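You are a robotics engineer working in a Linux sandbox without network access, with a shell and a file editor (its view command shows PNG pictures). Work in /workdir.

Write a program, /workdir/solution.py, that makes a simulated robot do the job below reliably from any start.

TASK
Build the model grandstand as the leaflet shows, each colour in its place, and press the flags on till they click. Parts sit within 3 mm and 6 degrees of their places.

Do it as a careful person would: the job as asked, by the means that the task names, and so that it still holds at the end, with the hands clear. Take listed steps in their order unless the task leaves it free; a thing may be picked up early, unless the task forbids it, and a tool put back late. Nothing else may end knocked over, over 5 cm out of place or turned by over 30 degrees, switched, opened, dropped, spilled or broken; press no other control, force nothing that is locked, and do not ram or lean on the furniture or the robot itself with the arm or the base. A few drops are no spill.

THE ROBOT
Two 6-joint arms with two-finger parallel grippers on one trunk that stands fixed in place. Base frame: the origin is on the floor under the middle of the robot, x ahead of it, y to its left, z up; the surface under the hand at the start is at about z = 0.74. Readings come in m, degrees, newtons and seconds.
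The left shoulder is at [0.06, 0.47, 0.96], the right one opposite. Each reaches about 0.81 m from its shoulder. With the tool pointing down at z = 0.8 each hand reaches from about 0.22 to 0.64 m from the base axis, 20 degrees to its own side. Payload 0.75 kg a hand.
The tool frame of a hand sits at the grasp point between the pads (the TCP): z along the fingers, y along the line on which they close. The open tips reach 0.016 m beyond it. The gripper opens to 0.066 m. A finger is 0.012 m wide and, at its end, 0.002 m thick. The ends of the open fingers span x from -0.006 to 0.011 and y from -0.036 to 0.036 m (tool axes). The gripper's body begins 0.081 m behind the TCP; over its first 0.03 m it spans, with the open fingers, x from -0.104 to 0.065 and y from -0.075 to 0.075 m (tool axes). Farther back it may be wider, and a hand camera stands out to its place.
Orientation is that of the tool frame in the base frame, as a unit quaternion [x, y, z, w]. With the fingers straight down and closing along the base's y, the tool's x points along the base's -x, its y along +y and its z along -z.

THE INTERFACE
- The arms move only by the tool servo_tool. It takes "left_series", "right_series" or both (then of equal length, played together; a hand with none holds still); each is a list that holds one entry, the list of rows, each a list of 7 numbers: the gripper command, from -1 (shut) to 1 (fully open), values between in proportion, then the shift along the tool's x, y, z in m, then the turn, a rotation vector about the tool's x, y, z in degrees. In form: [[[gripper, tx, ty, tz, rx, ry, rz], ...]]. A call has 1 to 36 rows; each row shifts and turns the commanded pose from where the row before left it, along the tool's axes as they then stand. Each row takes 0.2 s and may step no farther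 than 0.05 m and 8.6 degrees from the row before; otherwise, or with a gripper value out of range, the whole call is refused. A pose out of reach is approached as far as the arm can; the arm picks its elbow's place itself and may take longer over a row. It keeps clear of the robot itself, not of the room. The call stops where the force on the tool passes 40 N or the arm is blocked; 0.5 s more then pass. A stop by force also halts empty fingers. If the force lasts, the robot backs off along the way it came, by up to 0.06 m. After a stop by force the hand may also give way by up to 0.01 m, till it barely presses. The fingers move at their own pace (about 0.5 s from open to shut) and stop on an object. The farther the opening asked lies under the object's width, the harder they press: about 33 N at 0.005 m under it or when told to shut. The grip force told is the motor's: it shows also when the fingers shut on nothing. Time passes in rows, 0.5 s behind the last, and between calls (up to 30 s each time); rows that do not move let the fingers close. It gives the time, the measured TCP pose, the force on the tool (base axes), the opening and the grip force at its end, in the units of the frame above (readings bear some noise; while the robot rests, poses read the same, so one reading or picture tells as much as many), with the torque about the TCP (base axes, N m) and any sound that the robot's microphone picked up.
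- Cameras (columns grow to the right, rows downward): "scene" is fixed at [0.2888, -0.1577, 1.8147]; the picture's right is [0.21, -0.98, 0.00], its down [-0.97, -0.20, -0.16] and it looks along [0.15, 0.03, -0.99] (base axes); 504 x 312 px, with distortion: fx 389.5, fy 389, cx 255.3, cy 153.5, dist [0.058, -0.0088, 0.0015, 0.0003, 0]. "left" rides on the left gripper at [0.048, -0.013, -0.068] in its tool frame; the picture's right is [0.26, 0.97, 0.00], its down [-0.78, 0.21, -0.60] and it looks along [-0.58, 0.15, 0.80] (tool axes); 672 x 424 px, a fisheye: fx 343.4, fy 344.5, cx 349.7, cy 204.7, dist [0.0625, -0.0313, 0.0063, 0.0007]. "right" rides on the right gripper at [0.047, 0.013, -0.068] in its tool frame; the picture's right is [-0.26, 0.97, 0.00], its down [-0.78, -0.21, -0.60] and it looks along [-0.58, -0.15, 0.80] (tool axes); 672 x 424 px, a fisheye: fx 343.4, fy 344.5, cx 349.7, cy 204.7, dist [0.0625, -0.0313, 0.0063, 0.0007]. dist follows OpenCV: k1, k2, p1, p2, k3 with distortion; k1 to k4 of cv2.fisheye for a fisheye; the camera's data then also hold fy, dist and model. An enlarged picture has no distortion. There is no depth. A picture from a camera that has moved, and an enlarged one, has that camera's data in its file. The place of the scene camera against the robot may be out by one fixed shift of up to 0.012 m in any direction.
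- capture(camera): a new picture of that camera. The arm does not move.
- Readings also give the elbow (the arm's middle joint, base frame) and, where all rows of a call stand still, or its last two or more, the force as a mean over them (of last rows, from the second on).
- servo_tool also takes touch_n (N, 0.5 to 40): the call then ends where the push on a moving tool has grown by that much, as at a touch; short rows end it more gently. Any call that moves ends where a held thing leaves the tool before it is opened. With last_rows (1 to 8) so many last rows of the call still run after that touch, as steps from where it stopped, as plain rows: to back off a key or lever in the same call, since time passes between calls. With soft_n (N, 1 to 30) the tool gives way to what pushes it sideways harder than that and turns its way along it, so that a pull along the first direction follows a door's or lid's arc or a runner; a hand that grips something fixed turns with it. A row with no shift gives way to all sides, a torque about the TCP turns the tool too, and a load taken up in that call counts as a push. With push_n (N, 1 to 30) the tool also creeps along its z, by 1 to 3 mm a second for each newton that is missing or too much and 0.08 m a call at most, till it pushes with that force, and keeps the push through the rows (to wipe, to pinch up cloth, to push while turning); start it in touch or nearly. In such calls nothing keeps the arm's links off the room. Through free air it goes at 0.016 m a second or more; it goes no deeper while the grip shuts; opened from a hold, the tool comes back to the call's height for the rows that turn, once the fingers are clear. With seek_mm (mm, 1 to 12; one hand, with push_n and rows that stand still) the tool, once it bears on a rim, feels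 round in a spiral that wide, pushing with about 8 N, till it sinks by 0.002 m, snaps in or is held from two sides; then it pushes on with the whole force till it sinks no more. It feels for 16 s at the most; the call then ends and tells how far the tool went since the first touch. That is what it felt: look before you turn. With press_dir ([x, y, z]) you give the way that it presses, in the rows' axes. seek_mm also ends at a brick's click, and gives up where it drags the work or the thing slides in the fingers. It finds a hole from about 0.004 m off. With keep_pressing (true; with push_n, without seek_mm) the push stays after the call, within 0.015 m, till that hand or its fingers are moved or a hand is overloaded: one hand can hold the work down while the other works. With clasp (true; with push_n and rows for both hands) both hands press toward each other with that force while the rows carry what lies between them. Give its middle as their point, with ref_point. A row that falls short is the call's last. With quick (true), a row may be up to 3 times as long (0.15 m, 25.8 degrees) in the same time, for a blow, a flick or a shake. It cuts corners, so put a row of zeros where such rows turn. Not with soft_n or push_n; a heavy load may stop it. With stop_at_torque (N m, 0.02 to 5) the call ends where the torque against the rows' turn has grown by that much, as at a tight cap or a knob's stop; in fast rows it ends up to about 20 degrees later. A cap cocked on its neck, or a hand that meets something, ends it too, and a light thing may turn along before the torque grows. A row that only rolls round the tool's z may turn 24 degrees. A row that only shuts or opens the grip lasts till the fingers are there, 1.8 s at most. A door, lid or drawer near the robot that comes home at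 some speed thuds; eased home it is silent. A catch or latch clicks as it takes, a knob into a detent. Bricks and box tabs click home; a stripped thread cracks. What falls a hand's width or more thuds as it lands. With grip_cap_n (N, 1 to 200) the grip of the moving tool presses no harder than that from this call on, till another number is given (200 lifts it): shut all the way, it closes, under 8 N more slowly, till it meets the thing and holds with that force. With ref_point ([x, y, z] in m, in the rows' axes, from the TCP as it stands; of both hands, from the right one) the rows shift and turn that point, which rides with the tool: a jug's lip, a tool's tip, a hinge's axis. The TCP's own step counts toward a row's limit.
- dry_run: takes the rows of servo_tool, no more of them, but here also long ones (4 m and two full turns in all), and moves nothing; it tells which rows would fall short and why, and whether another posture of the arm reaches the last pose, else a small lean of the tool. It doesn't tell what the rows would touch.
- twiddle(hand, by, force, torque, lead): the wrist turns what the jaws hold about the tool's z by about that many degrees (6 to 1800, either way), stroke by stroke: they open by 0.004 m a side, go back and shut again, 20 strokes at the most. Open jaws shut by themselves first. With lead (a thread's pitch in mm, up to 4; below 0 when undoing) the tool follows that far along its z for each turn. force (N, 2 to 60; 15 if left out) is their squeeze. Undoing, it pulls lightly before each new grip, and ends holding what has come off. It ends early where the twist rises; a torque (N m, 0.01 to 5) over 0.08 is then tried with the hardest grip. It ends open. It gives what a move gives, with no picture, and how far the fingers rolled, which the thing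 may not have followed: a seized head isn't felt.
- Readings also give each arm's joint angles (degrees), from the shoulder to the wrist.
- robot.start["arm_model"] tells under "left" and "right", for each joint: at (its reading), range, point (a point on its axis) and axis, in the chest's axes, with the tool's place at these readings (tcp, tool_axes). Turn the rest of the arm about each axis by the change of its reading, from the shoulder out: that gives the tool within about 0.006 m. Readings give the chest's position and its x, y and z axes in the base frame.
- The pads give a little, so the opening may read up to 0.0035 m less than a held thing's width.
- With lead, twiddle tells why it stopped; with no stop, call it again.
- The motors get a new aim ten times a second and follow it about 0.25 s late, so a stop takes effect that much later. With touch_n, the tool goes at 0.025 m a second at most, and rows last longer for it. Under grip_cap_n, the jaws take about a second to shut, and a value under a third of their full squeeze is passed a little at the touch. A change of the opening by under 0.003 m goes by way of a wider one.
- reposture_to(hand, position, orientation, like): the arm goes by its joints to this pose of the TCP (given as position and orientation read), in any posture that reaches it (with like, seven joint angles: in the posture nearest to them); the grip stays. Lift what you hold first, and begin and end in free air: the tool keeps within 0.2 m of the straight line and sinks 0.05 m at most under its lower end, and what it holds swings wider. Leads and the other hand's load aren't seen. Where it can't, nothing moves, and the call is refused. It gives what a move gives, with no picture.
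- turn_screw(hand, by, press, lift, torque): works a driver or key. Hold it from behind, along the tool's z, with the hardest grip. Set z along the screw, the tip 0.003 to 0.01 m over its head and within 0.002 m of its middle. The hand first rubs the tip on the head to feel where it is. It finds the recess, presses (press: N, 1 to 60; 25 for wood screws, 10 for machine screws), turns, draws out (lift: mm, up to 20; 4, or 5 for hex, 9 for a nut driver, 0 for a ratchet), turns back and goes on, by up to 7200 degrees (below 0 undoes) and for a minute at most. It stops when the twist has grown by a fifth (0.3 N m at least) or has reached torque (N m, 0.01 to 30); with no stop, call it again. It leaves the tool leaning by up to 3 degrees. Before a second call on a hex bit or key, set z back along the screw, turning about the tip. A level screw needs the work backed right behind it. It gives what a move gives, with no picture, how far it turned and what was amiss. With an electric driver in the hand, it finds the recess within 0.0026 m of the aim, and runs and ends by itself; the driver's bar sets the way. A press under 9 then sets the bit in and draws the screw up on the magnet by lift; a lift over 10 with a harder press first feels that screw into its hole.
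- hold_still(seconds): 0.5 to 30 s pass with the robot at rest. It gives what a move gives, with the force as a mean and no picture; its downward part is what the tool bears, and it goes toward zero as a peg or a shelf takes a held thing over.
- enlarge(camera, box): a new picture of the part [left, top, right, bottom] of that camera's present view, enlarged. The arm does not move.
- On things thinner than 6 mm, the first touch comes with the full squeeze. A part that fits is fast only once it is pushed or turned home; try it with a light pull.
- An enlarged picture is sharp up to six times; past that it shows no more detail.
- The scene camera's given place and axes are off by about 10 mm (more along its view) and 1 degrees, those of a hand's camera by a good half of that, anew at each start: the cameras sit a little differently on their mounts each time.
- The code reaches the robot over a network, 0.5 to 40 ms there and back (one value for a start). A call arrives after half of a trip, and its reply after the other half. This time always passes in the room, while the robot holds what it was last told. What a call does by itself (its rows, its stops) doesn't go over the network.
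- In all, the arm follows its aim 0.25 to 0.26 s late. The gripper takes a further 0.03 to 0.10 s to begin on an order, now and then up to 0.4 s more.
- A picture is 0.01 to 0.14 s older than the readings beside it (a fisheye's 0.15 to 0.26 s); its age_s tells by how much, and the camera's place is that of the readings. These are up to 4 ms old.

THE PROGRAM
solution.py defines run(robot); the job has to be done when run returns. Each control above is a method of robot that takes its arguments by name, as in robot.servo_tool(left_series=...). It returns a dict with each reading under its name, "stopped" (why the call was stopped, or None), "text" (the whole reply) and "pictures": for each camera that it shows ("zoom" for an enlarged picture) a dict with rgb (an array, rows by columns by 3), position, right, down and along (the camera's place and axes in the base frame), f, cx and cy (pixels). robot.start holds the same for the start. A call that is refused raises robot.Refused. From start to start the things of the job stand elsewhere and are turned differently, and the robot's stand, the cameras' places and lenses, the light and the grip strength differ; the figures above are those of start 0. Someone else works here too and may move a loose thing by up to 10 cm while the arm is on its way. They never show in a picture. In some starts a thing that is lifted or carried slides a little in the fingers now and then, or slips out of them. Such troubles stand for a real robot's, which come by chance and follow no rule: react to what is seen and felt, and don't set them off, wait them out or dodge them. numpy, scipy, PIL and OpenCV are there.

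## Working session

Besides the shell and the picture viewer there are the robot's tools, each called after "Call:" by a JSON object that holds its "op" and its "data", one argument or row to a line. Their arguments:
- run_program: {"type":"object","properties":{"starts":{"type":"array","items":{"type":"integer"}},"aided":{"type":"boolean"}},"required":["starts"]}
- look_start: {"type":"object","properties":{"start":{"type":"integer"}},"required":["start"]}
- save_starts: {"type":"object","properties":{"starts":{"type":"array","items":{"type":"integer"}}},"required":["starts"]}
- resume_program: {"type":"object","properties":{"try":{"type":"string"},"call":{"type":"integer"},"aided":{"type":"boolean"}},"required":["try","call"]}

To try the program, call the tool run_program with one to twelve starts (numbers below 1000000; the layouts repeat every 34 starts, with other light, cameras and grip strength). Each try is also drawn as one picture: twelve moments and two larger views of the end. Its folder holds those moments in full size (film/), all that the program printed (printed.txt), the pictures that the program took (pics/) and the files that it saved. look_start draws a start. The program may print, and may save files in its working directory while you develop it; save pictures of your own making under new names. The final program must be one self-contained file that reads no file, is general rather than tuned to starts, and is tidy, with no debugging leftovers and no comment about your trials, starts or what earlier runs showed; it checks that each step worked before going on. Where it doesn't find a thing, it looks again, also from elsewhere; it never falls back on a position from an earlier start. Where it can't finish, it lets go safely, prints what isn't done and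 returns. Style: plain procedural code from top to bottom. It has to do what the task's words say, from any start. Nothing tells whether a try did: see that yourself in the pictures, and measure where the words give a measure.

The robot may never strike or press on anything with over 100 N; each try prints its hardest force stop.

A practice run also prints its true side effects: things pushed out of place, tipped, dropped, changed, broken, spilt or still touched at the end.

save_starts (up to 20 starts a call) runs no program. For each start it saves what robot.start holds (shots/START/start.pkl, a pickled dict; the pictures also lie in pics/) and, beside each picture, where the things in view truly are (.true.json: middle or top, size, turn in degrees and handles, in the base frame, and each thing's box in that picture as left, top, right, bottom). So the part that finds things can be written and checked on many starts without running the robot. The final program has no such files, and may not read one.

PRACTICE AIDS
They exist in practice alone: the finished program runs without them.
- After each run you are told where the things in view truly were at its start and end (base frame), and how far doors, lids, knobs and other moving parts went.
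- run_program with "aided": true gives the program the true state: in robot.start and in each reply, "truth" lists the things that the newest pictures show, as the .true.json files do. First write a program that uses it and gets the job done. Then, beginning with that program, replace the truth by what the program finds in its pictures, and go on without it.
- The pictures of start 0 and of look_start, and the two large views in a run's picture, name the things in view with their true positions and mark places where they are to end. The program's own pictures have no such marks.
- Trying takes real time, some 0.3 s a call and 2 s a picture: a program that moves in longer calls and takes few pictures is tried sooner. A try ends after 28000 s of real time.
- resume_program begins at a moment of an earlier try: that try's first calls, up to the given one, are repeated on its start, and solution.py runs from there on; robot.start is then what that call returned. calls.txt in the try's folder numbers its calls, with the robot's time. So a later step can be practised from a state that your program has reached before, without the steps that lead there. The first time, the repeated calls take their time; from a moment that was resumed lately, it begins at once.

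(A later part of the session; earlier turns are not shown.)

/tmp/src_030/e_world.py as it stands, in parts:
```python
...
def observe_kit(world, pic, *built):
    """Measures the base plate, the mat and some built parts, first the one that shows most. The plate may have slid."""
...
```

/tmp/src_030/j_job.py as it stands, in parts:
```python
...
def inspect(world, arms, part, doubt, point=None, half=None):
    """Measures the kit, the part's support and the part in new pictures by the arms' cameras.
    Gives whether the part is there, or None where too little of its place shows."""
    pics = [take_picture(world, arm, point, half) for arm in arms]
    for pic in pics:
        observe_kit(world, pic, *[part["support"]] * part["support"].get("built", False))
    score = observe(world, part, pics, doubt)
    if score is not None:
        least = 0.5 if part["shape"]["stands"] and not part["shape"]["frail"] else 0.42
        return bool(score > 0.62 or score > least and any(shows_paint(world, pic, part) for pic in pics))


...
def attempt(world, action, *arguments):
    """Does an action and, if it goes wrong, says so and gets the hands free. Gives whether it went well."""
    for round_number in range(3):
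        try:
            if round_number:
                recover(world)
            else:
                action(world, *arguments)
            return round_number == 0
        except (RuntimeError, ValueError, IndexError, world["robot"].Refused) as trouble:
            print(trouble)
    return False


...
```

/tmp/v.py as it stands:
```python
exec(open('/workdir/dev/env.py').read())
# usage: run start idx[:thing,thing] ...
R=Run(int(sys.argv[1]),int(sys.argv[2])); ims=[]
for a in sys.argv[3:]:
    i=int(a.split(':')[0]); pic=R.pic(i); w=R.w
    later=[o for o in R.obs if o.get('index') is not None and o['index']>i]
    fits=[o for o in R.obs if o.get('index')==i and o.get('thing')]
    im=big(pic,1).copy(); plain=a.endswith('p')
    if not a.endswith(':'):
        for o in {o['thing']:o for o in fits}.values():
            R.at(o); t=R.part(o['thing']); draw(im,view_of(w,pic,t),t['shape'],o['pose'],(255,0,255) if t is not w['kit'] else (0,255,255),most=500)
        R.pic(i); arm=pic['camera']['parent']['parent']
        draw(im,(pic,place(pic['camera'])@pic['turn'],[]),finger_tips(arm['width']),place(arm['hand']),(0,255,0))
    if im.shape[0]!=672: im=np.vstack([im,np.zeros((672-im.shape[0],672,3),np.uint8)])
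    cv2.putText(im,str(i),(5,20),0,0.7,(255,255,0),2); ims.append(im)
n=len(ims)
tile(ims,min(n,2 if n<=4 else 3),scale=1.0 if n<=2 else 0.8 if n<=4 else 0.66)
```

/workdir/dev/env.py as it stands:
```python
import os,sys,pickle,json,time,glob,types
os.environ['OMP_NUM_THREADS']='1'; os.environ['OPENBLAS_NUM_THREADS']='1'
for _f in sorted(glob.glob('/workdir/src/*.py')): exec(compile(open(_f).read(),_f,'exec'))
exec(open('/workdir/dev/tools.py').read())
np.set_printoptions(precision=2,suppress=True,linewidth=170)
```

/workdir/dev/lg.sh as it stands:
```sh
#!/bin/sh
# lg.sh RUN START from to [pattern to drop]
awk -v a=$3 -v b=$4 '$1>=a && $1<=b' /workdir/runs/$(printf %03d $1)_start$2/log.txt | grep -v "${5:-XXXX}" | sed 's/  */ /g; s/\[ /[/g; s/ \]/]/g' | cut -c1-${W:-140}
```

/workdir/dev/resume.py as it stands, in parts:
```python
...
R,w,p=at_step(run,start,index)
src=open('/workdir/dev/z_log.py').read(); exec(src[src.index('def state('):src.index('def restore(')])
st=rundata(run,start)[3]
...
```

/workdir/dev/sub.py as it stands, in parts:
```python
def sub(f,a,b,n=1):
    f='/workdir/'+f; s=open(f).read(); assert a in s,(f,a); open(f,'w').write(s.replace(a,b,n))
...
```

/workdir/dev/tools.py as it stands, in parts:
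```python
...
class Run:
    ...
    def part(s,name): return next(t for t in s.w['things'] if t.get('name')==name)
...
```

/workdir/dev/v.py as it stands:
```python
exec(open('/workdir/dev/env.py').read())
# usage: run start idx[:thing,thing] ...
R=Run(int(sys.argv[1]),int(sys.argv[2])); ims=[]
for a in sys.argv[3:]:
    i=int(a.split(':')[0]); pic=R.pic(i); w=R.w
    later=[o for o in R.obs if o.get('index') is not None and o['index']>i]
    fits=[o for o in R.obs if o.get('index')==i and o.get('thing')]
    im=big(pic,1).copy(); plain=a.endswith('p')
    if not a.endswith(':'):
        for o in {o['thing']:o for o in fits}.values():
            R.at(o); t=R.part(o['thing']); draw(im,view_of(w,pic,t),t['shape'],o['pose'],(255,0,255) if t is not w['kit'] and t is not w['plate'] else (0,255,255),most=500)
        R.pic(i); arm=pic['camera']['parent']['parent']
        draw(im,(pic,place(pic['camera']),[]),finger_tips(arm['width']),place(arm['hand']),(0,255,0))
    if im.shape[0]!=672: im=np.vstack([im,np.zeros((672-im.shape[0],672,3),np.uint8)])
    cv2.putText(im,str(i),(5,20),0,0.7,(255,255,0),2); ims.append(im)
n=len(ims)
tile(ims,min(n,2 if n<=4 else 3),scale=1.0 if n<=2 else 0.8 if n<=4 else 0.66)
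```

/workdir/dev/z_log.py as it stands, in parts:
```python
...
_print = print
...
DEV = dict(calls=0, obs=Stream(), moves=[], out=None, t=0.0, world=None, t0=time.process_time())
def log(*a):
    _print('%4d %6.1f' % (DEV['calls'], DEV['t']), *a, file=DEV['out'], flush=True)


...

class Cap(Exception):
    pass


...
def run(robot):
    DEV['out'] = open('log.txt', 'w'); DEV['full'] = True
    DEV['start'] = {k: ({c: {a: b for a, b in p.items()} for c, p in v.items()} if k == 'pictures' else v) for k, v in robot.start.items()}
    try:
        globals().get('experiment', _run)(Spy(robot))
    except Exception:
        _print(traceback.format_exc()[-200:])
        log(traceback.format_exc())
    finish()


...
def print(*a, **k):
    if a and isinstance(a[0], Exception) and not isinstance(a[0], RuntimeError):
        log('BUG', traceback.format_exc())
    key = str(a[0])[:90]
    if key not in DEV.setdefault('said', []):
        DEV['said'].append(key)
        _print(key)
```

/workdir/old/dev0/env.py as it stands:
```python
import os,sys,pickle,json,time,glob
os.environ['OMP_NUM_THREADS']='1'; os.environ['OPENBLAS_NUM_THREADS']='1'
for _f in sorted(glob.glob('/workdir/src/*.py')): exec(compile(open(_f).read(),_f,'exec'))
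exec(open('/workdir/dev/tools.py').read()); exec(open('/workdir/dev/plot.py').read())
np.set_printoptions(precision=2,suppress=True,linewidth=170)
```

Call:
{"op": "run_program", "data": {
  "starts": [73,51,52,53,68,69,72,74,75,79]
}}

```text
start 73: the program ran to its end; ended at 594 s after 284 calls; force stops 0; side effects: none; picture: runs/030_start73/film.png
truly, at the start (base frame, m): stepped frame middle [0.545, -0.255, 0.78], turned -90.0 degrees; stepped frame middle [0.545, -0.307, 0.78], turned -90.0 degrees; stepped frame middle [0.545, -0.359, 0.78], turned -90.0 degrees; seat row middle [0.367, 0.11, 0.755], turned 93.0 degrees; spectator figure middle [0.414, -0.313, 0.76], turned 53.0 degrees; seat row middle [0.312, 0.205, 0.755], turned -90.0 degrees; spectator figure middle [0.285, -0.009, 0.76], turned 140.0 degrees; seat row middle [0.42, 0.205, 0.755], turned -90.0 degrees; spectator figure middle [0.284, -0.092, 0.76], turned 26.0 degrees; wall panel middle [0.45, -0.365, 0.796], turned -90.0 degrees; advert board middle [0.388, -0.43, 0.762], turned -90.0 degrees; advert board middle [0.388, -0.295, 0.762], turned -90.0 degrees; roof post middle [0.515, -0.42, 0.806], turned -90.0 degrees; roof post middle [0.515, -0.472, 0.806], turned -90.0 degrees; roof post middle [0.57, -0.42, 0.806], turned -90.0 degrees; roof post middle [0.57, -0.472, 0.806], turned -90.0 degrees
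truly, at the end (base frame, m): stepped frame middle [0.47, 0.006, 0.786], turned -90.0 degrees; stepped frame middle [0.47, -0.074, 0.786], turned -90.0 degrees; stepped frame middle [0.471, -0.155, 0.786], turned -90.0 degrees; seat row middle [0.309, 0.029, 0.755], turned -45.0 degrees; spectator figure middle [0.414, -0.313, 0.76], turned 53.0 degrees; seat row middle [0.471, -0.075, 0.806], turned -90.0 degrees; spectator figure middle [0.285, -0.009, 0.76], turned 140.0 degrees; seat row middle [0.496, -0.074, 0.823], turned -90.0 degrees; spectator figure middle [0.284, -0.092, 0.76], turned 26.0 degrees; wall panel middle [0.45, -0.365, 0.796], turned -90.0 degrees; advert board middle [0.388, -0.43, 0.762], turned -90.0 degrees; advert board middle [0.388, -0.295, 0.762], turned -90.0 degrees; roof post middle [0.515, -0.42, 0.806], turned -90.0 degrees; roof post middle [0.515, -0.472, 0.806], turned -90.0 degrees; roof post middle [0.57, -0.42, 0.806], turned -90.0 degrees; roof post middle [0.57, -0.472, 0.806], turned -90.0 degrees
the red row is no longer where it was
pport"]] * part["support"].get("built", False))
                             ~~~~~~~~~~~~~~~~~~^~~~~~~~~~~~~~~~~~~~~~~~~~~~~~~~~~~~~
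TypeError: can't multiply sequence by non-int of type 'numpy.bool'

start 51: the program ran to its end; ended at 485 s after 302 calls; force stops 0; side effects: none; picture: runs/030_start51/film.png
truly, at the start (base frame, m): stepped frame middle [0.545, -0.205, 0.78], turned -90.0 degrees; stepped frame middle [0.545, -0.257, 0.78], turned -90.0 degrees; stepped frame middle [0.545, -0.309, 0.78], turned -90.0 degrees; seat row middle [0.336, 0.144, 0.755], turned 79.0 degrees; spectator figure middle [0.326, -0.006, 0.76], turned 124.0 degrees; seat row middle [0.268, 0.217, 0.754], turned -93.0 degrees; spectator figure middle [0.356, -0.162, 0.76], turned 34.0 degrees; seat row middle [0.424, 0.324, 0.755], turned 91.0 degrees; spectator figure middle [0.43, -0.492, 0.754], turned -14.0 degrees; wall panel middle [0.45, -0.315, 0.796], turned -90.0 degrees; advert board middle [0.388, -0.38, 0.762], turned -90.0 degrees; advert board middle [0.388, -0.245, 0.762], turned -90.0 degrees; roof post middle [0.515, -0.37, 0.806], turned -90.0 degrees; roof post middle [0.515, -0.422, 0.806], turned -90.0 degrees; roof post middle [0.57, -0.37, 0.806], turned -90.0 degrees; roof post middle [0.57, -0.422, 0.806], turned -90.0 degrees
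truly, at the end (base frame, m): stepped frame middle [0.47, 0.055, 0.786], turned -90.0 degrees; stepped frame middle [0.47, -0.025, 0.786], turned -90.0 degrees; stepped frame middle [0.47, -0.105, 0.786], turned -90.0 degrees; seat row middle [0.444, -0.025, 0.789], turned -90.0 degrees; spectator figure middle [0.327, -0.006, 0.76], turned 124.0 degrees; seat row middle [0.47, -0.024, 0.806], turned -90.0 degrees; spectator figure middle [0.356, -0.163, 0.76], turned 34.0 degrees; seat row middle [0.496, -0.024, 0.823], turned -90.0 degrees; spectator figure middle [0.43, -0.492, 0.754], turned -14.0 degrees; wall panel middle [0.45, -0.315, 0.796], turned -90.0 degrees; advert board middle [0.388, -0.38, 0.762], turned -90.0 degrees; advert board middle [0.388, -0.245, 0.762], turned -90.0 degrees; roof post middle [0.515, -0.37, 0.806], turned -90.0 degrees; roof post middle [0.515, -0.422, 0.806], turned -90.0 degrees; roof post middle [0.57, -0.37, 0.806], turned -90.0 degrees; roof post middle [0.57, -0.422, 0.806], turned -90.0 degrees
pport"]] * part["support"].get("built", False))
                             ~~~~~~~~~~~~~~~~~~^~~~~~~~~~~~~~~~~~~~~~~~~~~~~~~~~~~~~
TypeError: can't multiply sequence by non-int of type 'numpy.bool'

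start 52: the program ran to its end; ended at 444 s after 284 calls; force stops 0; side effects: none; picture: runs/030_start52/film.png
truly, at the start (base frame, m): stepped frame middle [0.545, -0.205, 0.78], turned -90.0 degrees; stepped frame middle [0.545, -0.257, 0.78], turned -90.0 degrees; stepped frame middle [0.545, -0.309, 0.78], turned -90.0 degrees; seat row middle [0.366, 0.255, 0.755], turned -90.0 degrees; spectator figure middle [0.345, -0.181, 0.76], turned -17.0 degrees; seat row middle [0.308, 0.277, 0.755], turned 81.0 degrees; spectator figure middle [0.381, -0.524, 0.754], turned 43.0 degrees; seat row middle [0.414, 0.309, 0.755], turned 91.0 degrees; spectator figure middle [0.281, 0.02, 0.76], turned -65.0 degrees; wall panel middle [0.45, -0.315, 0.796], turned -90.0 degrees; advert board middle [0.388, -0.38, 0.762], turned -90.0 degrees; advert board middle [0.388, -0.245, 0.762], turned -90.0 degrees; roof post middle [0.515, -0.37, 0.806], turned -90.0 degrees; roof post middle [0.515, -0.422, 0.806], turned -90.0 degrees; roof post middle [0.57, -0.37, 0.806], turned -90.0 degrees; roof post middle [0.57, -0.422, 0.806], turned -90.0 degrees
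truly, at the end (base frame, m): stepped frame middle [0.47, 0.055, 0.786], turned -90.0 degrees; stepped frame middle [0.47, -0.025, 0.786], turned -90.0 degrees; stepped frame middle [0.47, -0.105, 0.786], turned -90.0 degrees; seat row middle [0.444, -0.024, 0.789], turned -90.0 degrees; spectator figure middle [0.298, -0.232, 0.76], turned -15.0 degrees; seat row middle [0.47, -0.025, 0.806], turned -90.0 degrees; spectator figure middle [0.381, -0.524, 0.754], turned 43.0 degrees; seat row middle [0.496, -0.025, 0.823], turned -90.0 degrees; spectator figure middle [0.281, 0.02, 0.76], turned -65.0 degrees; wall panel middle [0.45, -0.315, 0.796], turned -90.0 degrees; advert board middle [0.388, -0.38, 0.762], turned -90.0 degrees; advert board middle [0.388, -0.245, 0.762], turned -90.0 degrees; roof post middle [0.515, -0.37, 0.806], turned -90.0 degrees; roof post middle [0.57, -0.37, 0.806], turned -90.0 degrees; roof post middle [0.57, -0.422, 0.806], turned -90.0 degrees; grandstand roof middle [0.528, 0.255, 0.759], turned -90.0 degrees
pport"]] * part["support"].get("built", False))
                             ~~~~~~~~~~~~~~~~~~^~~~~~~~~~~~~~~~~~~~~~~~~~~~~~~~~~~~~
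TypeError: can't multiply sequence by non-int of type 'numpy.bool'

start 53: the program ran to its end; ended at 444 s after 280 calls; force stops 0; side effects: none; picture: runs/030_start53/film.png
truly, at the start (base frame, m): stepped frame middle [0.545, -0.205, 0.78], turned -90.0 degrees; stepped frame middle [0.545, -0.257, 0.78], turned -90.0 degrees; stepped frame middle [0.545, -0.309, 0.78], turned -90.0 degrees; seat row middle [0.366, 0.255, 0.755], turned -90.0 degrees; spectator figure middle [0.318, -0.107, 0.76], turned 85.0 degrees; seat row middle [0.274, 0.331, 0.755], turned -98.0 degrees; spectator figure middle [0.295, -0.355, 0.76], turned 126.0 degrees; seat row middle [0.42, 0.255, 0.755], turned -90.0 degrees; spectator figure middle [0.378, -0.006, 0.76], turned 52.0 degrees; wall panel middle [0.45, -0.315, 0.796], turned -90.0 degrees; advert board middle [0.388, -0.38, 0.762], turned -90.0 degrees; advert board middle [0.388, -0.245, 0.762], turned -90.0 degrees; roof post middle [0.515, -0.37, 0.806], turned -90.0 degrees; roof post middle [0.515, -0.422, 0.806], turned -90.0 degrees; roof post middle [0.57, -0.37, 0.806], turned -90.0 degrees; roof post middle [0.57, -0.422, 0.806], turned -90.0 degrees
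truly, at the end (base frame, m): stepped frame middle [0.47, 0.055, 0.786], turned -90.0 degrees; stepped frame middle [0.47, -0.025, 0.786], turned -90.0 degrees; stepped frame middle [0.47, -0.105, 0.786], turned -90.0 degrees; seat row middle [0.444, -0.025, 0.789], turned -90.0 degrees; spectator figure middle [0.318, -0.107, 0.76], turned 85.0 degrees; seat row middle [0.471, -0.025, 0.806], turned -90.0 degrees; seat row middle [0.497, -0.025, 0.823], turned -90.0 degrees; spectator figure middle [0.378, -0.006, 0.76], turned 52.0 degrees; wall panel middle [0.45, -0.315, 0.796], turned -90.0 degrees; advert board middle [0.388, -0.38, 0.762], turned -90.0 degrees; advert board middle [0.388, -0.245, 0.762], turned -90.0 degrees; roof post middle [0.515, -0.37, 0.806], turned -90.0 degrees; roof post middle [0.515, -0.422, 0.806], turned -90.0 degrees; roof post middle [0.57, -0.37, 0.806], turned -90.0 degrees; roof post middle [0.57, -0.422, 0.806], turned -90.0 degrees; grandstand roof middle [0.528, 0.255, 0.759], turned -90.0 degrees
pport"]] * part["support"].get("built", False))
                             ~~~~~~~~~~~~~~~~~~^~~~~~~~~~~~~~~~~~~~~~~~~~~~~~~~~~~~~
TypeError: can't multiply sequence by non-int of type 'numpy.bool'

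start 68: the program ran to its end; ended at 513 s after 316 calls; force stops 0; side effects: none; picture: runs/030_start68/film.png
truly, at the start (base frame, m): stepped frame middle [0.595, -0.255, 0.78], turned -90.0 degrees; stepped frame middle [0.595, -0.307, 0.78], turned -90.0 degrees; stepped frame middle [0.595, -0.359, 0.78], turned -90.0 degrees; seat row middle [0.416, 0.205, 0.755], turned -90.0 degrees; spectator figure middle [0.394, -0.055, 0.76], turned 94.0 degrees; seat row middle [0.362, 0.205, 0.755], turned -90.0 degrees; spectator figure middle [0.479, -0.543, 0.754], turned 61.0 degrees; seat row middle [0.47, 0.205, 0.755], turned -90.0 degrees; spectator figure middle [0.464, -0.247, 0.76], turned -173.0 degrees; wall panel middle [0.5, -0.365, 0.796], turned -90.0 degrees; advert board middle [0.438, -0.43, 0.762], turned -90.0 degrees; advert board middle [0.438, -0.295, 0.762], turned -90.0 degrees; roof post middle [0.565, -0.42, 0.806], turned -90.0 degrees; roof post middle [0.565, -0.472, 0.806], turned -90.0 degrees; roof post middle [0.62, -0.42, 0.806], turned -90.0 degrees; roof post middle [0.62, -0.472, 0.806], turned -90.0 degrees
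truly, at the end (base frame, m): stepped frame middle [0.52, 0.006, 0.786], turned -90.0 degrees; stepped frame middle [0.521, -0.075, 0.786], turned -90.0 degrees; stepped frame middle [0.521, -0.155, 0.786], turned -90.0 degrees; seat row middle [0.495, -0.075, 0.789], turned -90.0 degrees; spectator figure middle [0.394, -0.055, 0.76], turned 94.0 degrees; seat row middle [0.521, -0.075, 0.806], turned -90.0 degrees; spectator figure middle [0.479, -0.543, 0.754], turned 61.0 degrees; seat row middle [0.546, -0.075, 0.823], turned -90.0 degrees; spectator figure middle [0.464, -0.247, 0.76], turned -173.0 degrees; wall panel middle [0.5, -0.365, 0.796], turned -90.0 degrees; advert board middle [0.438, -0.43, 0.762], turned -90.0 degrees; advert board middle [0.438, -0.295, 0.762], turned -90.0 degrees; roof post middle [0.565, -0.42, 0.806], turned -90.0 degrees; roof post middle [0.565, -0.472, 0.806], turned -90.0 degrees; roof post middle [0.62, -0.42, 0.806], turned -90.0 degrees; roof post middle [0.62, -0.472, 0.806], turned -90.0 degrees
pport"]] * part["support"].get("built", False))
                             ~~~~~~~~~~~~~~~~~~^~~~~~~~~~~~~~~~~~~~~~~~~~~~~~~~~~~~~
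TypeError: can't multiply sequence by non-int of type 'numpy.bool'

start 69: the program ran to its end; ended at 356 s after 232 calls; force stops 0; side effects: none; picture: runs/030_start69/film.png
truly, at the start (base frame, m): stepped frame middle [0.495, -0.255, 0.78], turned -90.0 degrees; stepped frame middle [0.495, -0.307, 0.78], turned -90.0 degrees; stepped frame middle [0.495, -0.359, 0.78], turned -90.0 degrees; seat row middle [0.316, 0.205, 0.755], turned -90.0 degrees; spectator figure middle [0.451, -0.591, 0.754], turned 69.0 degrees; seat row middle [0.262, 0.205, 0.755], turned -90.0 degrees; spectator figure middle [0.282, -0.032, 0.76], turned 131.0 degrees; seat row middle [0.37, 0.205, 0.755], turned -90.0 degrees; spectator figure middle [0.288, 0.001, 0.76], turned 94.0 degrees; wall panel middle [0.4, -0.365, 0.796], turned -90.0 degrees; advert board middle [0.338, -0.43, 0.762], turned -90.0 degrees; advert board middle [0.338, -0.295, 0.762], turned -90.0 degrees; roof post middle [0.465, -0.42, 0.806], turned -90.0 degrees; roof post middle [0.465, -0.472, 0.806], turned -90.0 degrees; roof post middle [0.52, -0.42, 0.806], turned -90.0 degrees; roof post middle [0.52, -0.472, 0.806], turned -90.0 degrees
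truly, at the end (base frame, m): stepped frame middle [0.42, 0.005, 0.786], turned -90.0 degrees; stepped frame middle [0.42, -0.075, 0.786], turned -90.0 degrees; stepped frame middle [0.42, -0.155, 0.786], turned -90.0 degrees; seat row middle [0.394, -0.075, 0.789], turned -90.0 degrees; spectator figure middle [0.451, -0.591, 0.754], turned 69.0 degrees; seat row middle [0.42, -0.076, 0.806], turned -90.0 degrees; spectator figure middle [0.282, -0.032, 0.76], turned 131.0 degrees; seat row middle [0.446, -0.075, 0.823], turned -90.0 degrees; spectator figure middle [0.288, 0.001, 0.76], turned 94.0 degrees; wall panel middle [0.4, -0.365, 0.796], turned -90.0 degrees; advert board middle [0.338, -0.43, 0.762], turned -90.0 degrees; advert board middle [0.338, -0.295, 0.762], turned -90.0 degrees; roof post middle [0.465, -0.42, 0.806], turned -90.0 degrees; roof post middle [0.465, -0.472, 0.806], turned -90.0 degrees; roof post middle [0.52, -0.42, 0.806], turned -90.0 degrees; roof post middle [0.52, -0.472, 0.806], turned -90.0 degrees
pport"]] * part["support"].get("built", False))
                             ~~~~~~~~~~~~~~~~~~^~~~~~~~~~~~~~~~~~~~~~~~~~~~~~~~~~~~~
TypeError: can't multiply sequence by non-int of type 'numpy.bool'

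start 72: the program ran to its end; ended at 581 s after 326 calls; force stops 0; side effects: none; picture: runs/030_start72/film.png
truly, at the start (base frame, m): stepped frame middle [0.545, -0.305, 0.78], turned -90.0 degrees; stepped frame middle [0.545, -0.357, 0.78], turned -90.0 degrees; stepped frame middle [0.545, -0.409, 0.78], turned -90.0 degrees; seat row middle [0.365, 0.215, 0.755], turned -83.0 degrees; spectator figure middle [0.254, -0.472, 0.749], turned 98.0 degrees; seat row middle [0.273, 0.094, 0.755], turned 84.0 degrees; seat row middle [0.424, 0.121, 0.755], turned 88.0 degrees; spectator figure middle [0.302, -0.079, 0.76], turned 43.0 degrees; wall panel middle [0.45, -0.415, 0.796], turned -90.0 degrees; advert board middle [0.388, -0.48, 0.762], turned -90.0 degrees; advert board middle [0.388, -0.345, 0.762], turned -90.0 degrees; roof post middle [0.515, -0.47, 0.806], turned -90.0 degrees; roof post middle [0.515, -0.522, 0.806], turned -90.0 degrees; roof post middle [0.57, -0.47, 0.806], turned -90.0 degrees; roof post middle [0.57, -0.522, 0.806], turned -90.0 degrees; grandstand roof middle [0.528, 0.155, 0.759], turned -90.0 degrees
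truly, at the end (base frame, m): stepped frame middle [0.471, -0.044, 0.786], turned -90.0 degrees; stepped frame middle [0.471, -0.124, 0.786], turned -90.0 degrees; stepped frame middle [0.471, -0.204, 0.786], turned -90.0 degrees; seat row middle [0.445, -0.124, 0.789], turned -90.0 degrees; spectator figure middle [0.254, -0.472, 0.749], turned 98.0 degrees; seat row middle [0.471, -0.124, 0.806], turned -90.0 degrees; spectator figure middle [0.474, -0.625, 0.754], turned 170.0 degrees; seat row middle [0.497, -0.125, 0.823], turned -90.0 degrees; spectator figure middle [0.302, -0.079, 0.76], turned 43.0 degrees; wall panel middle [0.45, -0.415, 0.796], turned -90.0 degrees; advert board middle [0.388, -0.48, 0.762], turned -90.0 degrees; advert board middle [0.388, -0.345, 0.762], turned -90.0 degrees; roof post middle [0.515, -0.47, 0.806], turned -90.0 degrees; roof post middle [0.515, -0.522, 0.806], turned -90.0 degrees; roof post middle [0.57, -0.47, 0.806], turned -90.0 degrees; roof post middle [0.57, -0.522, 0.806], turned -90.0 degrees
the left arm was stopped: stopped in row 7 (left hand): the held thing left the tool; the 
pport"]] * part["support"].get("built", False))
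                             ~~~~~~~~~~~~~~~~~~^~~~~~~~~~~~~~~~~~~~~~~~~~~~~~~~~~~~~
TypeError: can't multiply sequence by non-int of type 'numpy.bool'

start 74: the program ran to its end; ended at 575 s after 329 calls; force stops 0; side effects: none; picture: runs/030_start74/film.png
truly, at the start (base frame, m): stepped frame middle [0.595, -0.305, 0.78], turned -90.0 degrees; stepped frame middle [0.595, -0.357, 0.78], turned -90.0 degrees; stepped frame middle [0.595, -0.409, 0.78], turned -90.0 degrees; seat row middle [0.416, 0.155, 0.755], turned -90.0 degrees; spectator figure middle [0.345, -0.291, 0.76], turned -132.0 degrees; seat row middle [0.362, 0.155, 0.755], turned -90.0 degrees; spectator figure middle [0.501, -0.648, 0.754], turned 38.0 degrees; seat row middle [0.469, 0.198, 0.755], turned 88.0 degrees; spectator figure middle [0.405, -0.224, 0.76], turned -103.0 degrees; wall panel middle [0.5, -0.415, 0.796], turned -90.0 degrees; advert board middle [0.438, -0.48, 0.762], turned -90.0 degrees; advert board middle [0.438, -0.345, 0.762], turned -90.0 degrees; roof post middle [0.565, -0.47, 0.806], turned -90.0 degrees; roof post middle [0.565, -0.522, 0.806], turned -90.0 degrees; roof post middle [0.62, -0.47, 0.806], turned -90.0 degrees; roof post middle [0.62, -0.522, 0.806], turned -90.0 degrees
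truly, at the end (base frame, m): stepped frame middle [0.52, -0.045, 0.786], turned -90.0 degrees; stepped frame middle [0.52, -0.125, 0.786], turned -90.0 degrees; stepped frame middle [0.52, -0.205, 0.786], turned -90.0 degrees; seat row middle [0.494, -0.125, 0.789], turned -90.0 degrees; spectator figure middle [0.345, -0.291, 0.76], turned -132.0 degrees; seat row middle [0.52, -0.125, 0.806], turned -90.0 degrees; spectator figure middle [0.501, -0.648, 0.754], turned 38.0 degrees; seat row middle [0.547, -0.124, 0.823], turned -90.0 degrees; spectator figure middle [0.405, -0.224, 0.76], turned -103.0 degrees; wall panel middle [0.5, -0.415, 0.796], turned -90.0 degrees; advert board middle [0.438, -0.48, 0.762], turned -90.0 degrees; advert board middle [0.438, -0.345, 0.762], turned -90.0 degrees; roof post middle [0.565, -0.47, 0.806], turned -90.0 degrees; roof post middle [0.565, -0.522, 0.806], turned -90.0 degrees; roof post middle [0.62, -0.47, 0.806], turned -90.0 degrees; roof post middle [0.62, -0.522, 0.806], turned -90.0 degrees
the left arm was stopped: stopped in row 12 (left hand): the held thing left the tool; the
pport"]] * part["support"].get("built", False))
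                             ~~~~~~~~~~~~~~~~~~^~~~~~~~~~~~~~~~~~~~~~~~~~~~~~~~~~~~~
TypeError: can't multiply sequence by non-int of type 'numpy.bool'

start 75: the program ran to its end; ended at 434 s after 281 calls; force stops 0; side effects: none; picture: runs/030_start75/film.png
truly, at the start (base frame, m): stepped frame middle [0.545, -0.205, 0.78], turned -90.0 degrees; stepped frame middle [0.545, -0.257, 0.78], turned -90.0 degrees; stepped frame middle [0.545, -0.309, 0.78], turned -90.0 degrees; seat row middle [0.366, 0.255, 0.755], turned -90.0 degrees; spectator figure middle [0.543, -0.359, 0.76], turned -3.0 degrees; seat row middle [0.301, 0.296, 0.755], turned -85.0 degrees; spectator figure middle [0.281, -0.056, 0.76], turned 43.0 degrees; seat row middle [0.42, 0.255, 0.755], turned -90.0 degrees; spectator figure middle [0.265, -0.257, 0.757], turned -82.0 degrees; wall panel middle [0.45, -0.315, 0.796], turned -90.0 degrees; advert board middle [0.388, -0.38, 0.762], turned -90.0 degrees; advert board middle [0.388, -0.245, 0.762], turned -90.0 degrees; roof post middle [0.515, -0.37, 0.806], turned -90.0 degrees; roof post middle [0.515, -0.422, 0.806], turned -90.0 degrees; roof post middle [0.57, -0.37, 0.806], turned -90.0 degrees; roof post middle [0.57, -0.422, 0.806], turned -90.0 degrees
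truly, at the end (base frame, m): stepped frame middle [0.471, 0.056, 0.786], turned -90.0 degrees; stepped frame middle [0.471, -0.024, 0.786], turned -90.0 degrees; stepped frame middle [0.471, -0.104, 0.786], turned -90.0 degrees; seat row middle [0.445, -0.023, 0.789], turned -90.0 degrees; spectator figure middle [0.543, -0.359, 0.76], turned -4.0 degrees; seat row middle [0.471, -0.024, 0.806], turned -90.0 degrees; seat row middle [0.497, -0.024, 0.823], turned -90.0 degrees; wall panel middle [0.45, -0.315, 0.796], turned -90.0 degrees; advert board middle [0.388, -0.38, 0.762], turned -90.0 degrees; advert board middle [0.388, -0.245, 0.762], turned -90.0 degrees; roof post middle [0.515, -0.37, 0.806], turned -90.0 degrees; roof post middle [0.515, -0.422, 0.806], turned -90.0 degrees; roof post middle [0.57, -0.37, 0.806], turned -90.0 degrees; roof post middle [0.57, -0.422, 0.806], turned -90.0 degrees; grandstand roof middle [0.528, 0.255, 0.759], turned -90.0 degrees; grandstand work board middle [0.44, -0.025, 0.753], turned -90.0 degrees
pport"]] * part["support"].get("built", False))
                             ~~~~~~~~~~~~~~~~~~^~~~~~~~~~~~~~~~~~~~~~~~~~~~~~~~~~~~~
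TypeError: can't multiply sequence by non-int of type 'numpy.bool'

start 79: the program ran to its end; ended at 755 s after 387 calls; force stops 0; side effects: none; picture: runs/030_start79/film.png
truly, at the start (base frame, m): stepped frame middle [0.545, -0.255, 0.78], turned -90.0 degrees; stepped frame middle [0.545, -0.307, 0.78], turned -90.0 degrees; stepped frame middle [0.545, -0.359, 0.78], turned -90.0 degrees; seat row middle [0.354, 0.274, 0.755], turned -89.0 degrees; spectator figure middle [0.634, -0.417, 0.747], turned 92.0 degrees; seat row middle [0.312, 0.205, 0.755], turned -90.0 degrees; spectator figure middle [0.345, -0.493, 0.76], turned -102.0 degrees; seat row middle [0.42, 0.205, 0.755], turned -90.0 degrees; spectator figure middle [0.287, 0.011, 0.76], turned 18.0 degrees; wall panel middle [0.45, -0.365, 0.796], turned -90.0 degrees; advert board middle [0.388, -0.43, 0.762], turned -90.0 degrees; advert board middle [0.388, -0.295, 0.762], turned -90.0 degrees; roof post middle [0.515, -0.42, 0.806], turned -90.0 degrees; roof post middle [0.515, -0.472, 0.806], turned -90.0 degrees; roof post middle [0.57, -0.42, 0.806], turned -90.0 degrees; roof post middle [0.57, -0.472, 0.806], turned -90.0 degrees
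truly, at the end (base frame, m): stepped frame middle [0.47, 0.005, 0.786], turned -90.0 degrees; stepped frame middle [0.47, -0.075, 0.786], turned -90.0 degrees; stepped frame middle [0.47, -0.155, 0.786], turned -90.0 degrees; seat row middle [0.444, -0.075, 0.789], turned -90.0 degrees; spectator figure middle [0.634, -0.417, 0.747], turned 92.0 degrees; seat row middle [0.47, -0.075, 0.806], turned -90.0 degrees; spectator figure middle [0.345, -0.493, 0.76], turned -102.0 degrees; seat row middle [0.496, -0.075, 0.823], turned -90.0 degrees; spectator figure middle [0.287, 0.011, 0.76], turned 18.0 degrees; wall panel middle [0.45, -0.365, 0.796], turned -90.0 degrees; advert board middle [0.388, -0.43, 0.762], turned -90.0 degrees; advert board middle [0.388, -0.295, 0.762], turned -90.0 degrees; roof post middle [0.515, -0.42, 0.806], turned -90.0 degrees; roof post middle [0.515, -0.472, 0.806], turned -90.0 degrees; roof post middle [0.311, 0.14, 0.751], turned 157.0 degrees; roof post middle [0.57, -0.472, 0.806], turned -90.0 degrees
a part has slipped from the fingers
the left arm was stopped: stopped in row 1 (left hand): the held thing left the tool; the 
the yellow figure is not to be seen
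pport"]] * part["support"].get("built", False))
                             ~~~~~~~~~~~~~~~~~~^~~~~~~~~~~~~~~~~~~~~~~~~~~~~~~~~~~~~
TypeError: can't multiply sequence by non-int of type 'numpy.bool'
```

```bash
cd /workdir && python - <<'E'
exec(open('/workdir/dev/sub.py').read())
f='src/j_job.py'
sub(f,'''    for pic in pics:
        observe_kit(world, pic, *[part["support"]] * part["support"].get("built", False))
''','''    built = [part["support"]] if part["support"].get("built") else []
    for pic in pics:
        observe_kit(world, pic, *built)
''')
sub(f,'''except (RuntimeError, ValueError, IndexError, world["robot"].Refused) as trouble:''','except Exception as trouble:')
sub('dev/z_log.py','class Cap(Exception)','class Cap(BaseException)')
sub('dev/z_log.py','''    except Exception:
        _print(traceback''','''    except (Exception, Cap):
        _print(traceback''')
sub('dev/z_log.py','''        log('BUG', traceback.format_exc())
''','''        log('BUG', traceback.format_exc())
        DEV['bugs'] = DEV.get('bugs', 0) + 1
        if DEV['bugs'] > 3: raise Cap()
''')
E
grep -n "\] \* \|\* shape\[\"panel\|\* go_and" src/*.py | grep -v "np\.\|MM" | head; cat dev/sm.sh; N=14 W=150 P=1 dev/sm.sh 30 | grep -v "^ *$" | tail -80
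```

```text
src/b_fit.py:63:    return ids, contour[ids], model["length"][ids] * thinning * further
src/b_fit.py:74:    normal = unit(along)[:, ::-1] * (1, -1)
src/b_fit.py:84:    line = seen["uv"][:, None] + steps[:, None] * seen["normal"][:, None]
src/b_fit.py:85:    side = (seen["normal"][:, ::-1] * (1, -1))[:, None]
src/b_fit.py:134:    at = seen["uv"] + offset[:, None] * normal
src/c_arm.py:49:    elbow = arm["shoulder"] + arm["upper"] * (waist @ about(1, q[..., 1] + arm["bend"]))[..., 2]
src/c_arm.py:50:    wrist = elbow + arm["fore"] * fore[..., 2]
src/c_arm.py:51:    axes = waist[..., 1], waist[..., 1], arm["side"] * fore[..., 2], rolled[..., 1]
src/c_arm.py:52:    return poses(tool, wrist + arm["stem"] * tool[..., 2]), elbow, wrist, axes
src/c_arm.py:57:    reach = T[..., :3, 3] - arm["stem"] * T[..., :3, 2] - arm["shoulder"]
#!/bin/sh
# sm.sh RUN : summary of troubles
for d in /workdir/runs/$(printf %03d $1)_start*; do echo "== ${d##*/} $(tail -1 $d/log.txt) $(grep -c 'heard: snap' $d/log.txt) snaps"; grep "TROUBLE\|REPLY\|HUNT\|BUG\|ASIDE\|NOT CONF\|Error\|SLANT\|NONE${P:+\|PLAN.*\(rest\|park\|hand\)}" $d/log.txt | grep -v 'None heard: snap' | sed 's/  */ /g; s/\[ /[/g; s/ \]/]/g' | cut -c1-${W:-130} | awk '{k=$3$4$5$6$7$8; if(c[k]++<2) print}' | head -${N:-14}; done
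== 030_start51  302  485.3 cpu 73 mem 357 0 snaps
 48 80.7 PLAN left frame right 4.7 pad [13. 0. 29.5] w 6.0 tilt 14 az 0 park [471. -25. 752. 0. 0. 0.] 
 60 104.1 PLAN left frame right 4.1 pad [12.57 -0.08 30.15] w 6.0 tilt 14 az 2 park [471. -25. 752. 0. 0. 0.] 
 213 327.3 PLAN white row left 14.5 pad [0.04 14.4 8.49] w 24.0 tilt 2 az 25 rest [311. 81. 746. 0. 0. -30.] 
 227 355.4 PLAN white row left 6.7 pad [0.43 15.05 9.09] w 24.0 tilt 2 az 25 rest [311. 81. 746. 0. 0. -30.] 
TypeError: can't multiply sequence by non-int of type 'numpy.bool'
== 030_start52  284  444.2 cpu 66 mem 357 0 snaps
 55 81.9 PLAN left frame right 4.7 pad [13. 0. 29.5] w 6.0 tilt 14 az 0 park [471. -26. 752. 0. 0. 0.] 
 66 105.8 PLAN left frame right 4.1 pad [13.23 -0.09 30.7] w 6.0 tilt 14 az -1 park [471. -26. 752. 0. 0. 0.] 
TypeError: can't multiply sequence by non-int of type 'numpy.bool'
== 030_start53  280  444.2 cpu 64 mem 355 0 snaps
 58 89.0 PLAN left frame right 4.6 pad [0. 0. 29.5] w 6.0 tilt 0 az 149 park [470. -109. 752. 0. 0. -0.] 
 72 119.7 PLAN left frame right 4.1 pad [-0.81 0.08 29.75] w 6.0 tilt 0 az -5 park [470. -109. 752. 0. 0. -0.] 
TypeError: can't multiply sequence by non-int of type 'numpy.bool'
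== 030_start68  316  512.5 cpu 84 mem 355 0 snaps
 50 88.6 PLAN left frame right 4.1 pad [13. 0. 29.5] w 6.0 tilt 15 az 0 park [518. -156. 752. -0. -0. -0.] 
 62 113.2 PLAN left frame right 3.4 pad [13.21 0.03 30.47] w 6.0 tilt 15 az 0 park [518. -156. 752. -0. -0. -0.] 
 209 319.9 PLAN white row left 10.2 pad [0. 0. 10.] w 24.0 tilt 1 az 33 rest [358. 31. 746. -0. -0. -30.] 
 222 347.4 PLAN white row left 6.5 pad [0.09 -0.38 9.59] w 24.0 tilt 1 az -1 rest [358. 31. 746. -0. -0. -30.] 
 260 406.1 PLAN blue row left 8.4 pad [0. 0. 7.75] w 24.0 tilt 0 az -158 rest [358. 85. 746. -0. -0. -30.] 
 272 434.2 PLAN blue row left 6.9 pad [0.11 -1.12 7.52] w 24.0 tilt 0 az -157 rest [358. 85. 746. -0. -0. -30.] 
TypeError: can't multiply sequence by non-int of type 'numpy.bool'
== 030_start69  232  355.7 cpu 52 mem 357 0 snaps
TypeError: can't multiply sequence by non-int of type 'numpy.bool'
== 030_start72  326  581.4 cpu 98 mem 418 0 snaps
 142 216.9 PLAN red row left 6.1 pad [0. 0. 8.5] w 24.0 tilt 0 az -160 rest [345. 31. 746. 0. 0. -0.] 
 152 242.8 REPLY left stopped in row 7 (left hand): the held thing left the tool; the commanded pose is now the measured one stopped in row 7 (left ha
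 152 242.8 TROUBLE the left arm was stopped: stopped in row 7 (left hand): the held thing left the tool; the commanded pose is now the measured one
 163 259.1 HUNT red row True [-105.03 339.64 -18.26 0.03 -0.38 7.35]
 163 259.1 PLAN red row left 6.0 pad [0. 0. 7.75] w 24.0 tilt 0 az 13 rest [345. 31. 746. 0. -0. -0.] 
 173 284.6 PLAN red row left 4.6 pad [-0.13 -0.73 8.3] w 24.0 tilt 0 az -142 rest [346. 31. 746. 0. -0. -0.] 
 213 345.3 PLAN white row left 12.6 pad [0.56 -0.69 9.58] w 26.1 tilt 13 az -78 rest [305. 32. 746. 0. -0. 150.] SLANT
 227 376.5 PLAN white row left 6.1 pad [-0.06 0.2 6.53] w 26.1 tilt 14 az -78 rest [306. 32. 746. 0. -0. 150.] SLANT
 267 442.4 PLAN blue row left 6.8 pad [0. 0. 8.5] w 24.0 tilt 0 az -27 rest [305. 32. 746. 0. 0. -60.] 
 280 472.2 PLAN blue row left 5.2 pad [-0.12 0.22 8.65] w 24.0 tilt 0 az -123 rest [305. 32. 746. 0. 0. -60.] 
 322 559.5 PLAN yellow figure right 21.5 pad [0.5 -4.5 16.6] w 10.0 tilt 25 az 101 rest [308. -37. 754. -90. 0. -0.] 
TypeError: can't multiply sequence by non-int of type 'numpy.bool'
== 030_start73  284  593.7 cpu 87 mem 356 0 snaps
 142 217.7 PLAN red row left 11.7 pad [0. 0. 5.5] w 24.0 tilt 0 az -55 hand [392. -75. 933. 0. 112. -43.] 
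 153 238.5 PLAN red row left 7.4 pad [0.15 -0.18 5.14] w 24.0 tilt 0 az -65 hand [392. -75. 933. 0. 112. -43.] 
 158 259.2 TROUBLE the red row is no longer where it was
 160 261.7 PLAN red row left 7.8 pad [-0.85 -0.88 5.88] w 24.0 tilt 71 az -31 hand [397. -72. 935. 56. -146. 90.] 
 164 285.8 TROUBLE the red row is no longer where it was
 166 288.2 PLAN red row left 8.4 pad [-0.85 -0.88 5.88] w 24.0 tilt 63 az -83 hand [400. -70. 930. 69. 69. -69.] 
 174 321.7 PLAN red row left 8.9 pad [-0.85 -0.88 5.88] w 24.0 tilt 76 az -89 hand [392. -75. 933. 0. 112. -43.] 
 181 354.2 PLAN red row left 9.5 pad [-0.91 -0.89 5.95] w 24.0 tilt 59 az -38 hand [312. 5. 933. 0. 112. -43.] 
 187 374.4 PLAN red row left 8.9 pad [-0.91 -0.89 5.95] w 24.0 tilt 60 az -38 hand [400. -70. 930. 69. 69. -69.] 
 194 402.8 PLAN red row left 9.8 pad [-0.93 -0.88 5.97] w 24.0 tilt 75 az -89 hand [397. -72. 935. 56. -146. 90.] 
 202 434.3 PLAN red row left 10.1 pad [-0.65 0.22 6.09] w 24.0 tilt 63 az -82 hand [392. -75. 933. 0. 112. -43.] 
 209 459.8 ASIDE
TypeError: can't multiply sequence by non-int of type 'numpy.bool'
== 030_start74  329  575.0 cpu 91 mem 356 0 snaps
 175 289.2 PLAN red row left 7.1 pad [0. 0. 8.5] w 24.0 tilt 15 az -92 rest [369. -68. 746. -0. -0. 30.] 
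 187 311.2 PLAN red row left 5.1 pad [-0.05 -0.04 9.05] w 24.0 tilt 15 az -92 rest [368. -69. 746. -0. -0. 30.] 
 188 315.1 REPLY left stopped in row 12 (left hand): the held thing left the tool; the commanded pose is now the measured one stopped in row 12 (left 
 188 315.1 TROUBLE the left arm was stopped: stopped in row 12 (left hand): the held thing left the tool; the commanded pose is now the measured one
 199 332.7 HUNT red row True [-104.52 192.22 -18.06 0.24 -1.35 11.88]
 267 442.5 PLAN blue row left 8.1 pad [0. 0. 7.75] w 24.0 tilt 0 az -2 rest [368. 39. 746. -0. -0. -60.] 
 279 467.2 PLAN blue row left 6.6 pad [-0.1 0.47 8.76] w 24.0 tilt 0 az 19 rest [368. 39. 746. -0. -0. -60.] 
TypeError: can't multiply sequence by non-int of type 'numpy.bool'
== 030_start75  281  433.8 cpu 69 mem 356 0 snaps
 46 80.7 PLAN left frame right 4.5 pad [13. 0. 29.5] w 6.0 tilt 14 az 0 park [468. -26. 752. -0. 0. -0.] 
 58 105.6 PLAN left frame right 3.8 pad [12.74 -0.07 29.74] w 6.0 tilt 14 az 1 park [468. -26. 752. -0. 0. -0.] 
 277 414.2 PLAN yellow figure right 6.5 pad [0.5 0. 16.6] w 15.0 tilt 44 az -94 rest [346. -188. 746. 0. 0. 120.] 
TypeError: can't multiply sequence by non-int of type 'numpy.bool'
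== 030_start79  387  754.9 cpu 204 mem 420 0 snaps
 212 356.6 TROUBLE a part has slipped from the fingers
 213 357.3 REPLY left stopped in row 1 (left hand): the held thing left the tool; the commanded pose is now the measured one stopped in row 1 (left ha
 213 357.3 TROUBLE the left arm was stopped: stopped in row 1 (left hand): the held thing left the tool; the commanded pose is now the measured one
 224 375.7 HUNT white row True [-158.43 283.62 -17.85 0.09 0.81 -0.25]
 304 521.4 HUNT yellow figure False 
 352 628.5 HUNT yellow figure False 
 352 628.5 TROUBLE the yellow figure is not to be seen
 362 661.0 PLAN yellow figure NONE
 362 661.0 PLAN yellow figure right 15.0 pad [0.2 -2.53 18.78] w 11.4 tilt 17 az 77 park [497. -90. 823. -0. -0. 0.] SLANT
 362 661.0 PLAN yellow figure right 15.0 pad [0.2 -2.53 18.78] w 11.4 tilt 17 az 77 park [497. -90. 823. -0. -0. 0.] SLANT
 362 661.0 PLAN yellow figure right 27.7 pad [1.03 -3. 16.36] w 15.6 tilt 1 az -114 rest [302. -117. 754. -30. 110. -110.] SLANT
 362 661.0 PLAN yellow figure NONE
 362 661.0 PLAN front left post right 11.7 pad [0. 0. 98.33] w 10.0 tilt 60 az -89 rest [309. 203. 751. 90. 0. 0.] 
 374 709.4 PLAN front left post right 10.7 pad [-0.09 -0.48 98.15] w 10.0 tilt 60 az -89 rest [309. 203. 751. 90. 0. 0.] 
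```

```bash
cd /workdir && W=175 dev/lg.sh 30 73 152 182 'drive|fingers' | head -70
```

```text
 152 238.5 drive l 5 CONTACT miss [0.66 -0.52 -0.16] 0.54 F [1.8 -2.1 -7.] w 23.4
 153 238.5 fit 153 L kit score 0.97 n 39 strain 0.4 d [0.45 0.31 -0.59 0.13 0. 0.06] sd [0.91 1.02 0.91 0.12 0.11 0.12]
 153 238.5 fit 153 L base plate score 0.00 n 0 strain 0.0 d [0. 0. 0. 0. 0. 0.] sd [0.92 1.02 0.91 0.13 0.11 0.13]
 153 238.5 fit 153 L red row score 0.81 n 190 strain 0.2 d [-0.19 0.24 -0.09 0.06 -0.15 0.02] sd [0.05 0.17 0.23 0.11 0.63 0.05]
 153 238.5 PLAN red row left 7.4 pad [0.15 -0.18 5.14] w 24.0 tilt 0 az -65 hand [392. -75. 933. 0. 112. -43.] 
 155 250.0 drive l 44 free miss [0.98 0.97 -2.66] 0.37 F [-0.3 1.9 2.9] w 23.4
 156 250.9 fingers r 44.0 -> 43.8
 157 259.2 drive r 30 free miss [-0.29 -1.2 -0.02] 0.72 F [14.9 5.4 -7.8] w 43.8
 158 259.2 fit 158 R base plate score 0.84 n 146 strain 0.1 d [0.02 0.12 0.03 -0.04 -0.13 0.05] sd [0.47 1.31 1.41 0.31 0.32 0.25]
 158 259.2 fit 158 R kit score 0.93 n 107 strain 1.1 d [0.27 -0.18 0.38 -0.12 -0.1 0.06] sd [0.32 0.53 0.62 0.08 0.12 0.08]
 158 259.2 fit 158 R red row score 0.33 n 500 strain 1.4 d [-2.15 -0.39 1.41 0.11 -0.2 0.14] sd [0.28 0.48 0.59 0.29 0.87 0.12]
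 158 259.2 fit 158 R red row score 0.43 n 500 strain 10.2 d [2.12 1.14 -0.5 1.37 -13.03 0.24] sd [0.27 0.62 0.68 0.35 1. 0.07]
 158 259.2 TROUBLE the red row is no longer where it was
 160 261.7 drive l 2 CONTACT miss [-0.54 0.4 -3.95] 0.53 F [-0.2 -0.7 -7.6] w 23.4
 160 261.7 STEP red row
 160 261.7 PLAN red row left 7.8 pad [-0.85 -0.88 5.88] w 24.0 tilt 71 az -31 hand [397. -72. 935. 56. -146. 90.] 
 161 270.5 drive r 29 free miss [-0.05 0.87 0.09] 0.09 F [5.2 1.9 4.] w 43.8
 162 277.3 drive l 29 free miss [-0.16 0.3 0.59] 0.26 F [1.9 -1.9 2.3] w 23.4
 162 277.3 fingers r 44.0 -> 43.8
 163 285.8 drive r 30 free miss [-0.63 -0.05 -0.28] 0.51 F [-9.3 -3.9 3.7] w 43.8
 164 285.8 fit 164 R kit score 0.79 n 21 strain 0.2 d [0.53 0.3 0.43 0.12 -0.01 -0.17] sd [1.76 1.92 1.66 0.22 0.4 0.26]
 164 285.8 fit 164 R base plate score 0.00 n 0 strain 0.0 d [0. 0. 0. 0. 0. 0.] sd [2.86 2.62 2.27 0.56 0.54 0.58]
 164 285.8 fit 164 R red row score 0.37 n 416 strain 0.6 d [-1.46 -1.33 -0.49 -0.03 0.73 -0.08] sd [0.25 0.22 0.94 0.81 0.74 0.12]
 164 285.8 fit 164 R red row score 0.37 n 394 strain 0.7 d [-1.73 -1.07 -2.48 -1.29 1.42 -0.04] sd [0.23 0.2 1. 1.07 0.76 0.12]
 164 285.8 TROUBLE the red row is no longer where it was
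 166 288.2 drive l 2 CONTACT miss [0.47 0.36 -4.6] 0.81 F [0.7 -0.7 -6.5] w 23.4
 166 288.2 STEP red row
 166 288.2 PLAN red row left 8.4 pad [-0.85 -0.88 5.88] w 24.0 tilt 63 az -83 hand [400. -70. 930. 69. 69. -69.] 
 168 302.5 drive r 47 free miss [0.64 2.18 -3.04] 1.36 F [-0.1 0.2 4.] w 43.8
 170 312.0 drive l 40 free miss [-0.13 0.22 -1.55] 0.53 F [-0.9 0.6 3.3] w 23.4
 170 312.0 fingers r 44.0 -> 43.8
 171 319.2 drive r 31 free miss [0.56 -0.24 1.29] 0.40 F [-7.5 -3.3 3.8] w 43.8
 172 319.2 fit 172 R kit score 0.89 n 34 strain 0.0 d [-0.23 -0.13 -0.01 -0.03 0.04 -0.02] sd [1.6 2.05 2.43 0.41 0.4 0.37]
 172 319.2 fit 172 R base plate score 0.00 n 0 strain 0.0 d [0. 0. 0. 0. 0. 0.] sd [1.6 2.05 2.44 0.41 0.4 0.37]
 172 319.2 fit 172 R red row score 0.34 n 500 strain 3.3 d [0.47 -3.94 -0.79 -0.63 -1.91 -0.42] sd [0.21 0.73 1. 0.53 0.76 0.12]
 172 319.2 fit 172 R red row score 0.33 n 436 strain 0.8 d [0.8 -1.55 -1.24 -2.11 -2.56 -0.5] sd [0.19 0.42 0.97 0.55 0.7 0.12]
 172 319.2 TROUBLE the red row is no longer where it was
 174 321.7 drive l 2 CONTACT miss [-1.26 -0.21 -3.27] 0.66 F [1. -0.9 -6.8] w 23.4
 174 321.7 STEP red row
 174 321.7 PLAN red row left 8.9 pad [-0.85 -0.88 5.88] w 24.0 tilt 76 az -89 hand [392. -75. 933. 0. 112. -43.] 
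 175 329.8 drive r 31 free miss [0.37 -0.67 0.56] 0.54 F [5. 1.5 3.8] w 43.8
 177 344.2 drive l 64 free miss [1.02 -0.54 0.92] 0.54 F [-0.3 -2.1 3.3] w 23.4
 177 344.2 fingers r 44.0 -> 43.8
 178 351.7 drive r 27 free miss [-0.88 0.43 -1.76] 0.53 F [14.9 5.5 -7.4] w 43.8
 179 351.7 fit 179 R base plate score 0.82 n 151 strain 0.1 d [0.38 0.11 0.43 0.08 -0.14 -0.] sd [0.46 1.26 1.4 0.29 0.29 0.24]
 179 351.7 fit 179 R kit score 0.95 n 107 strain 0.9 d [0.1 -0.16 0.42 -0.18 -0.05 -0.02] sd [0.32 0.52 0.62 0.08 0.12 0.08]
 179 351.7 fit 179 R red row score 0.32 n 500 strain 2.1 d [-2.75 0.94 1.19 -0.86 -0.09 -0.03] sd [0.28 0.81 0.7 0.35 1.24 0.13]
 179 351.7 fit 179 R red row score 0.31 n 500 strain 3.7 d [-2.03 2.25 -1.15 -6.54 -0.51 -1.32] sd [0.44 1.24 0.78 0.37 2. 0.12]
 179 351.7 TROUBLE the red row is no longer where it was
 181 354.2 drive l 2 CONTACT miss [-0.83 -0.33 -3.87] 0.45 F [1.2 -0.9 -7.2] w 23.4
 181 354.2 STEP red row
 181 354.2 PLAN red row left 9.5 pad [-0.91 -0.89 5.95] w 24.0 tilt 59 az -38 hand [312. 5. 933. 0. 112. -43.] 
 182 362.8 drive r 29 free miss [-1.25 1.38 0.73] 0.33 F [5.3 1.2 3.] w 43.8
```

```bash
cd /workdir && python dev/v.py 30 73 153 158 164 172 179 185
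```

```text
(no output)
```

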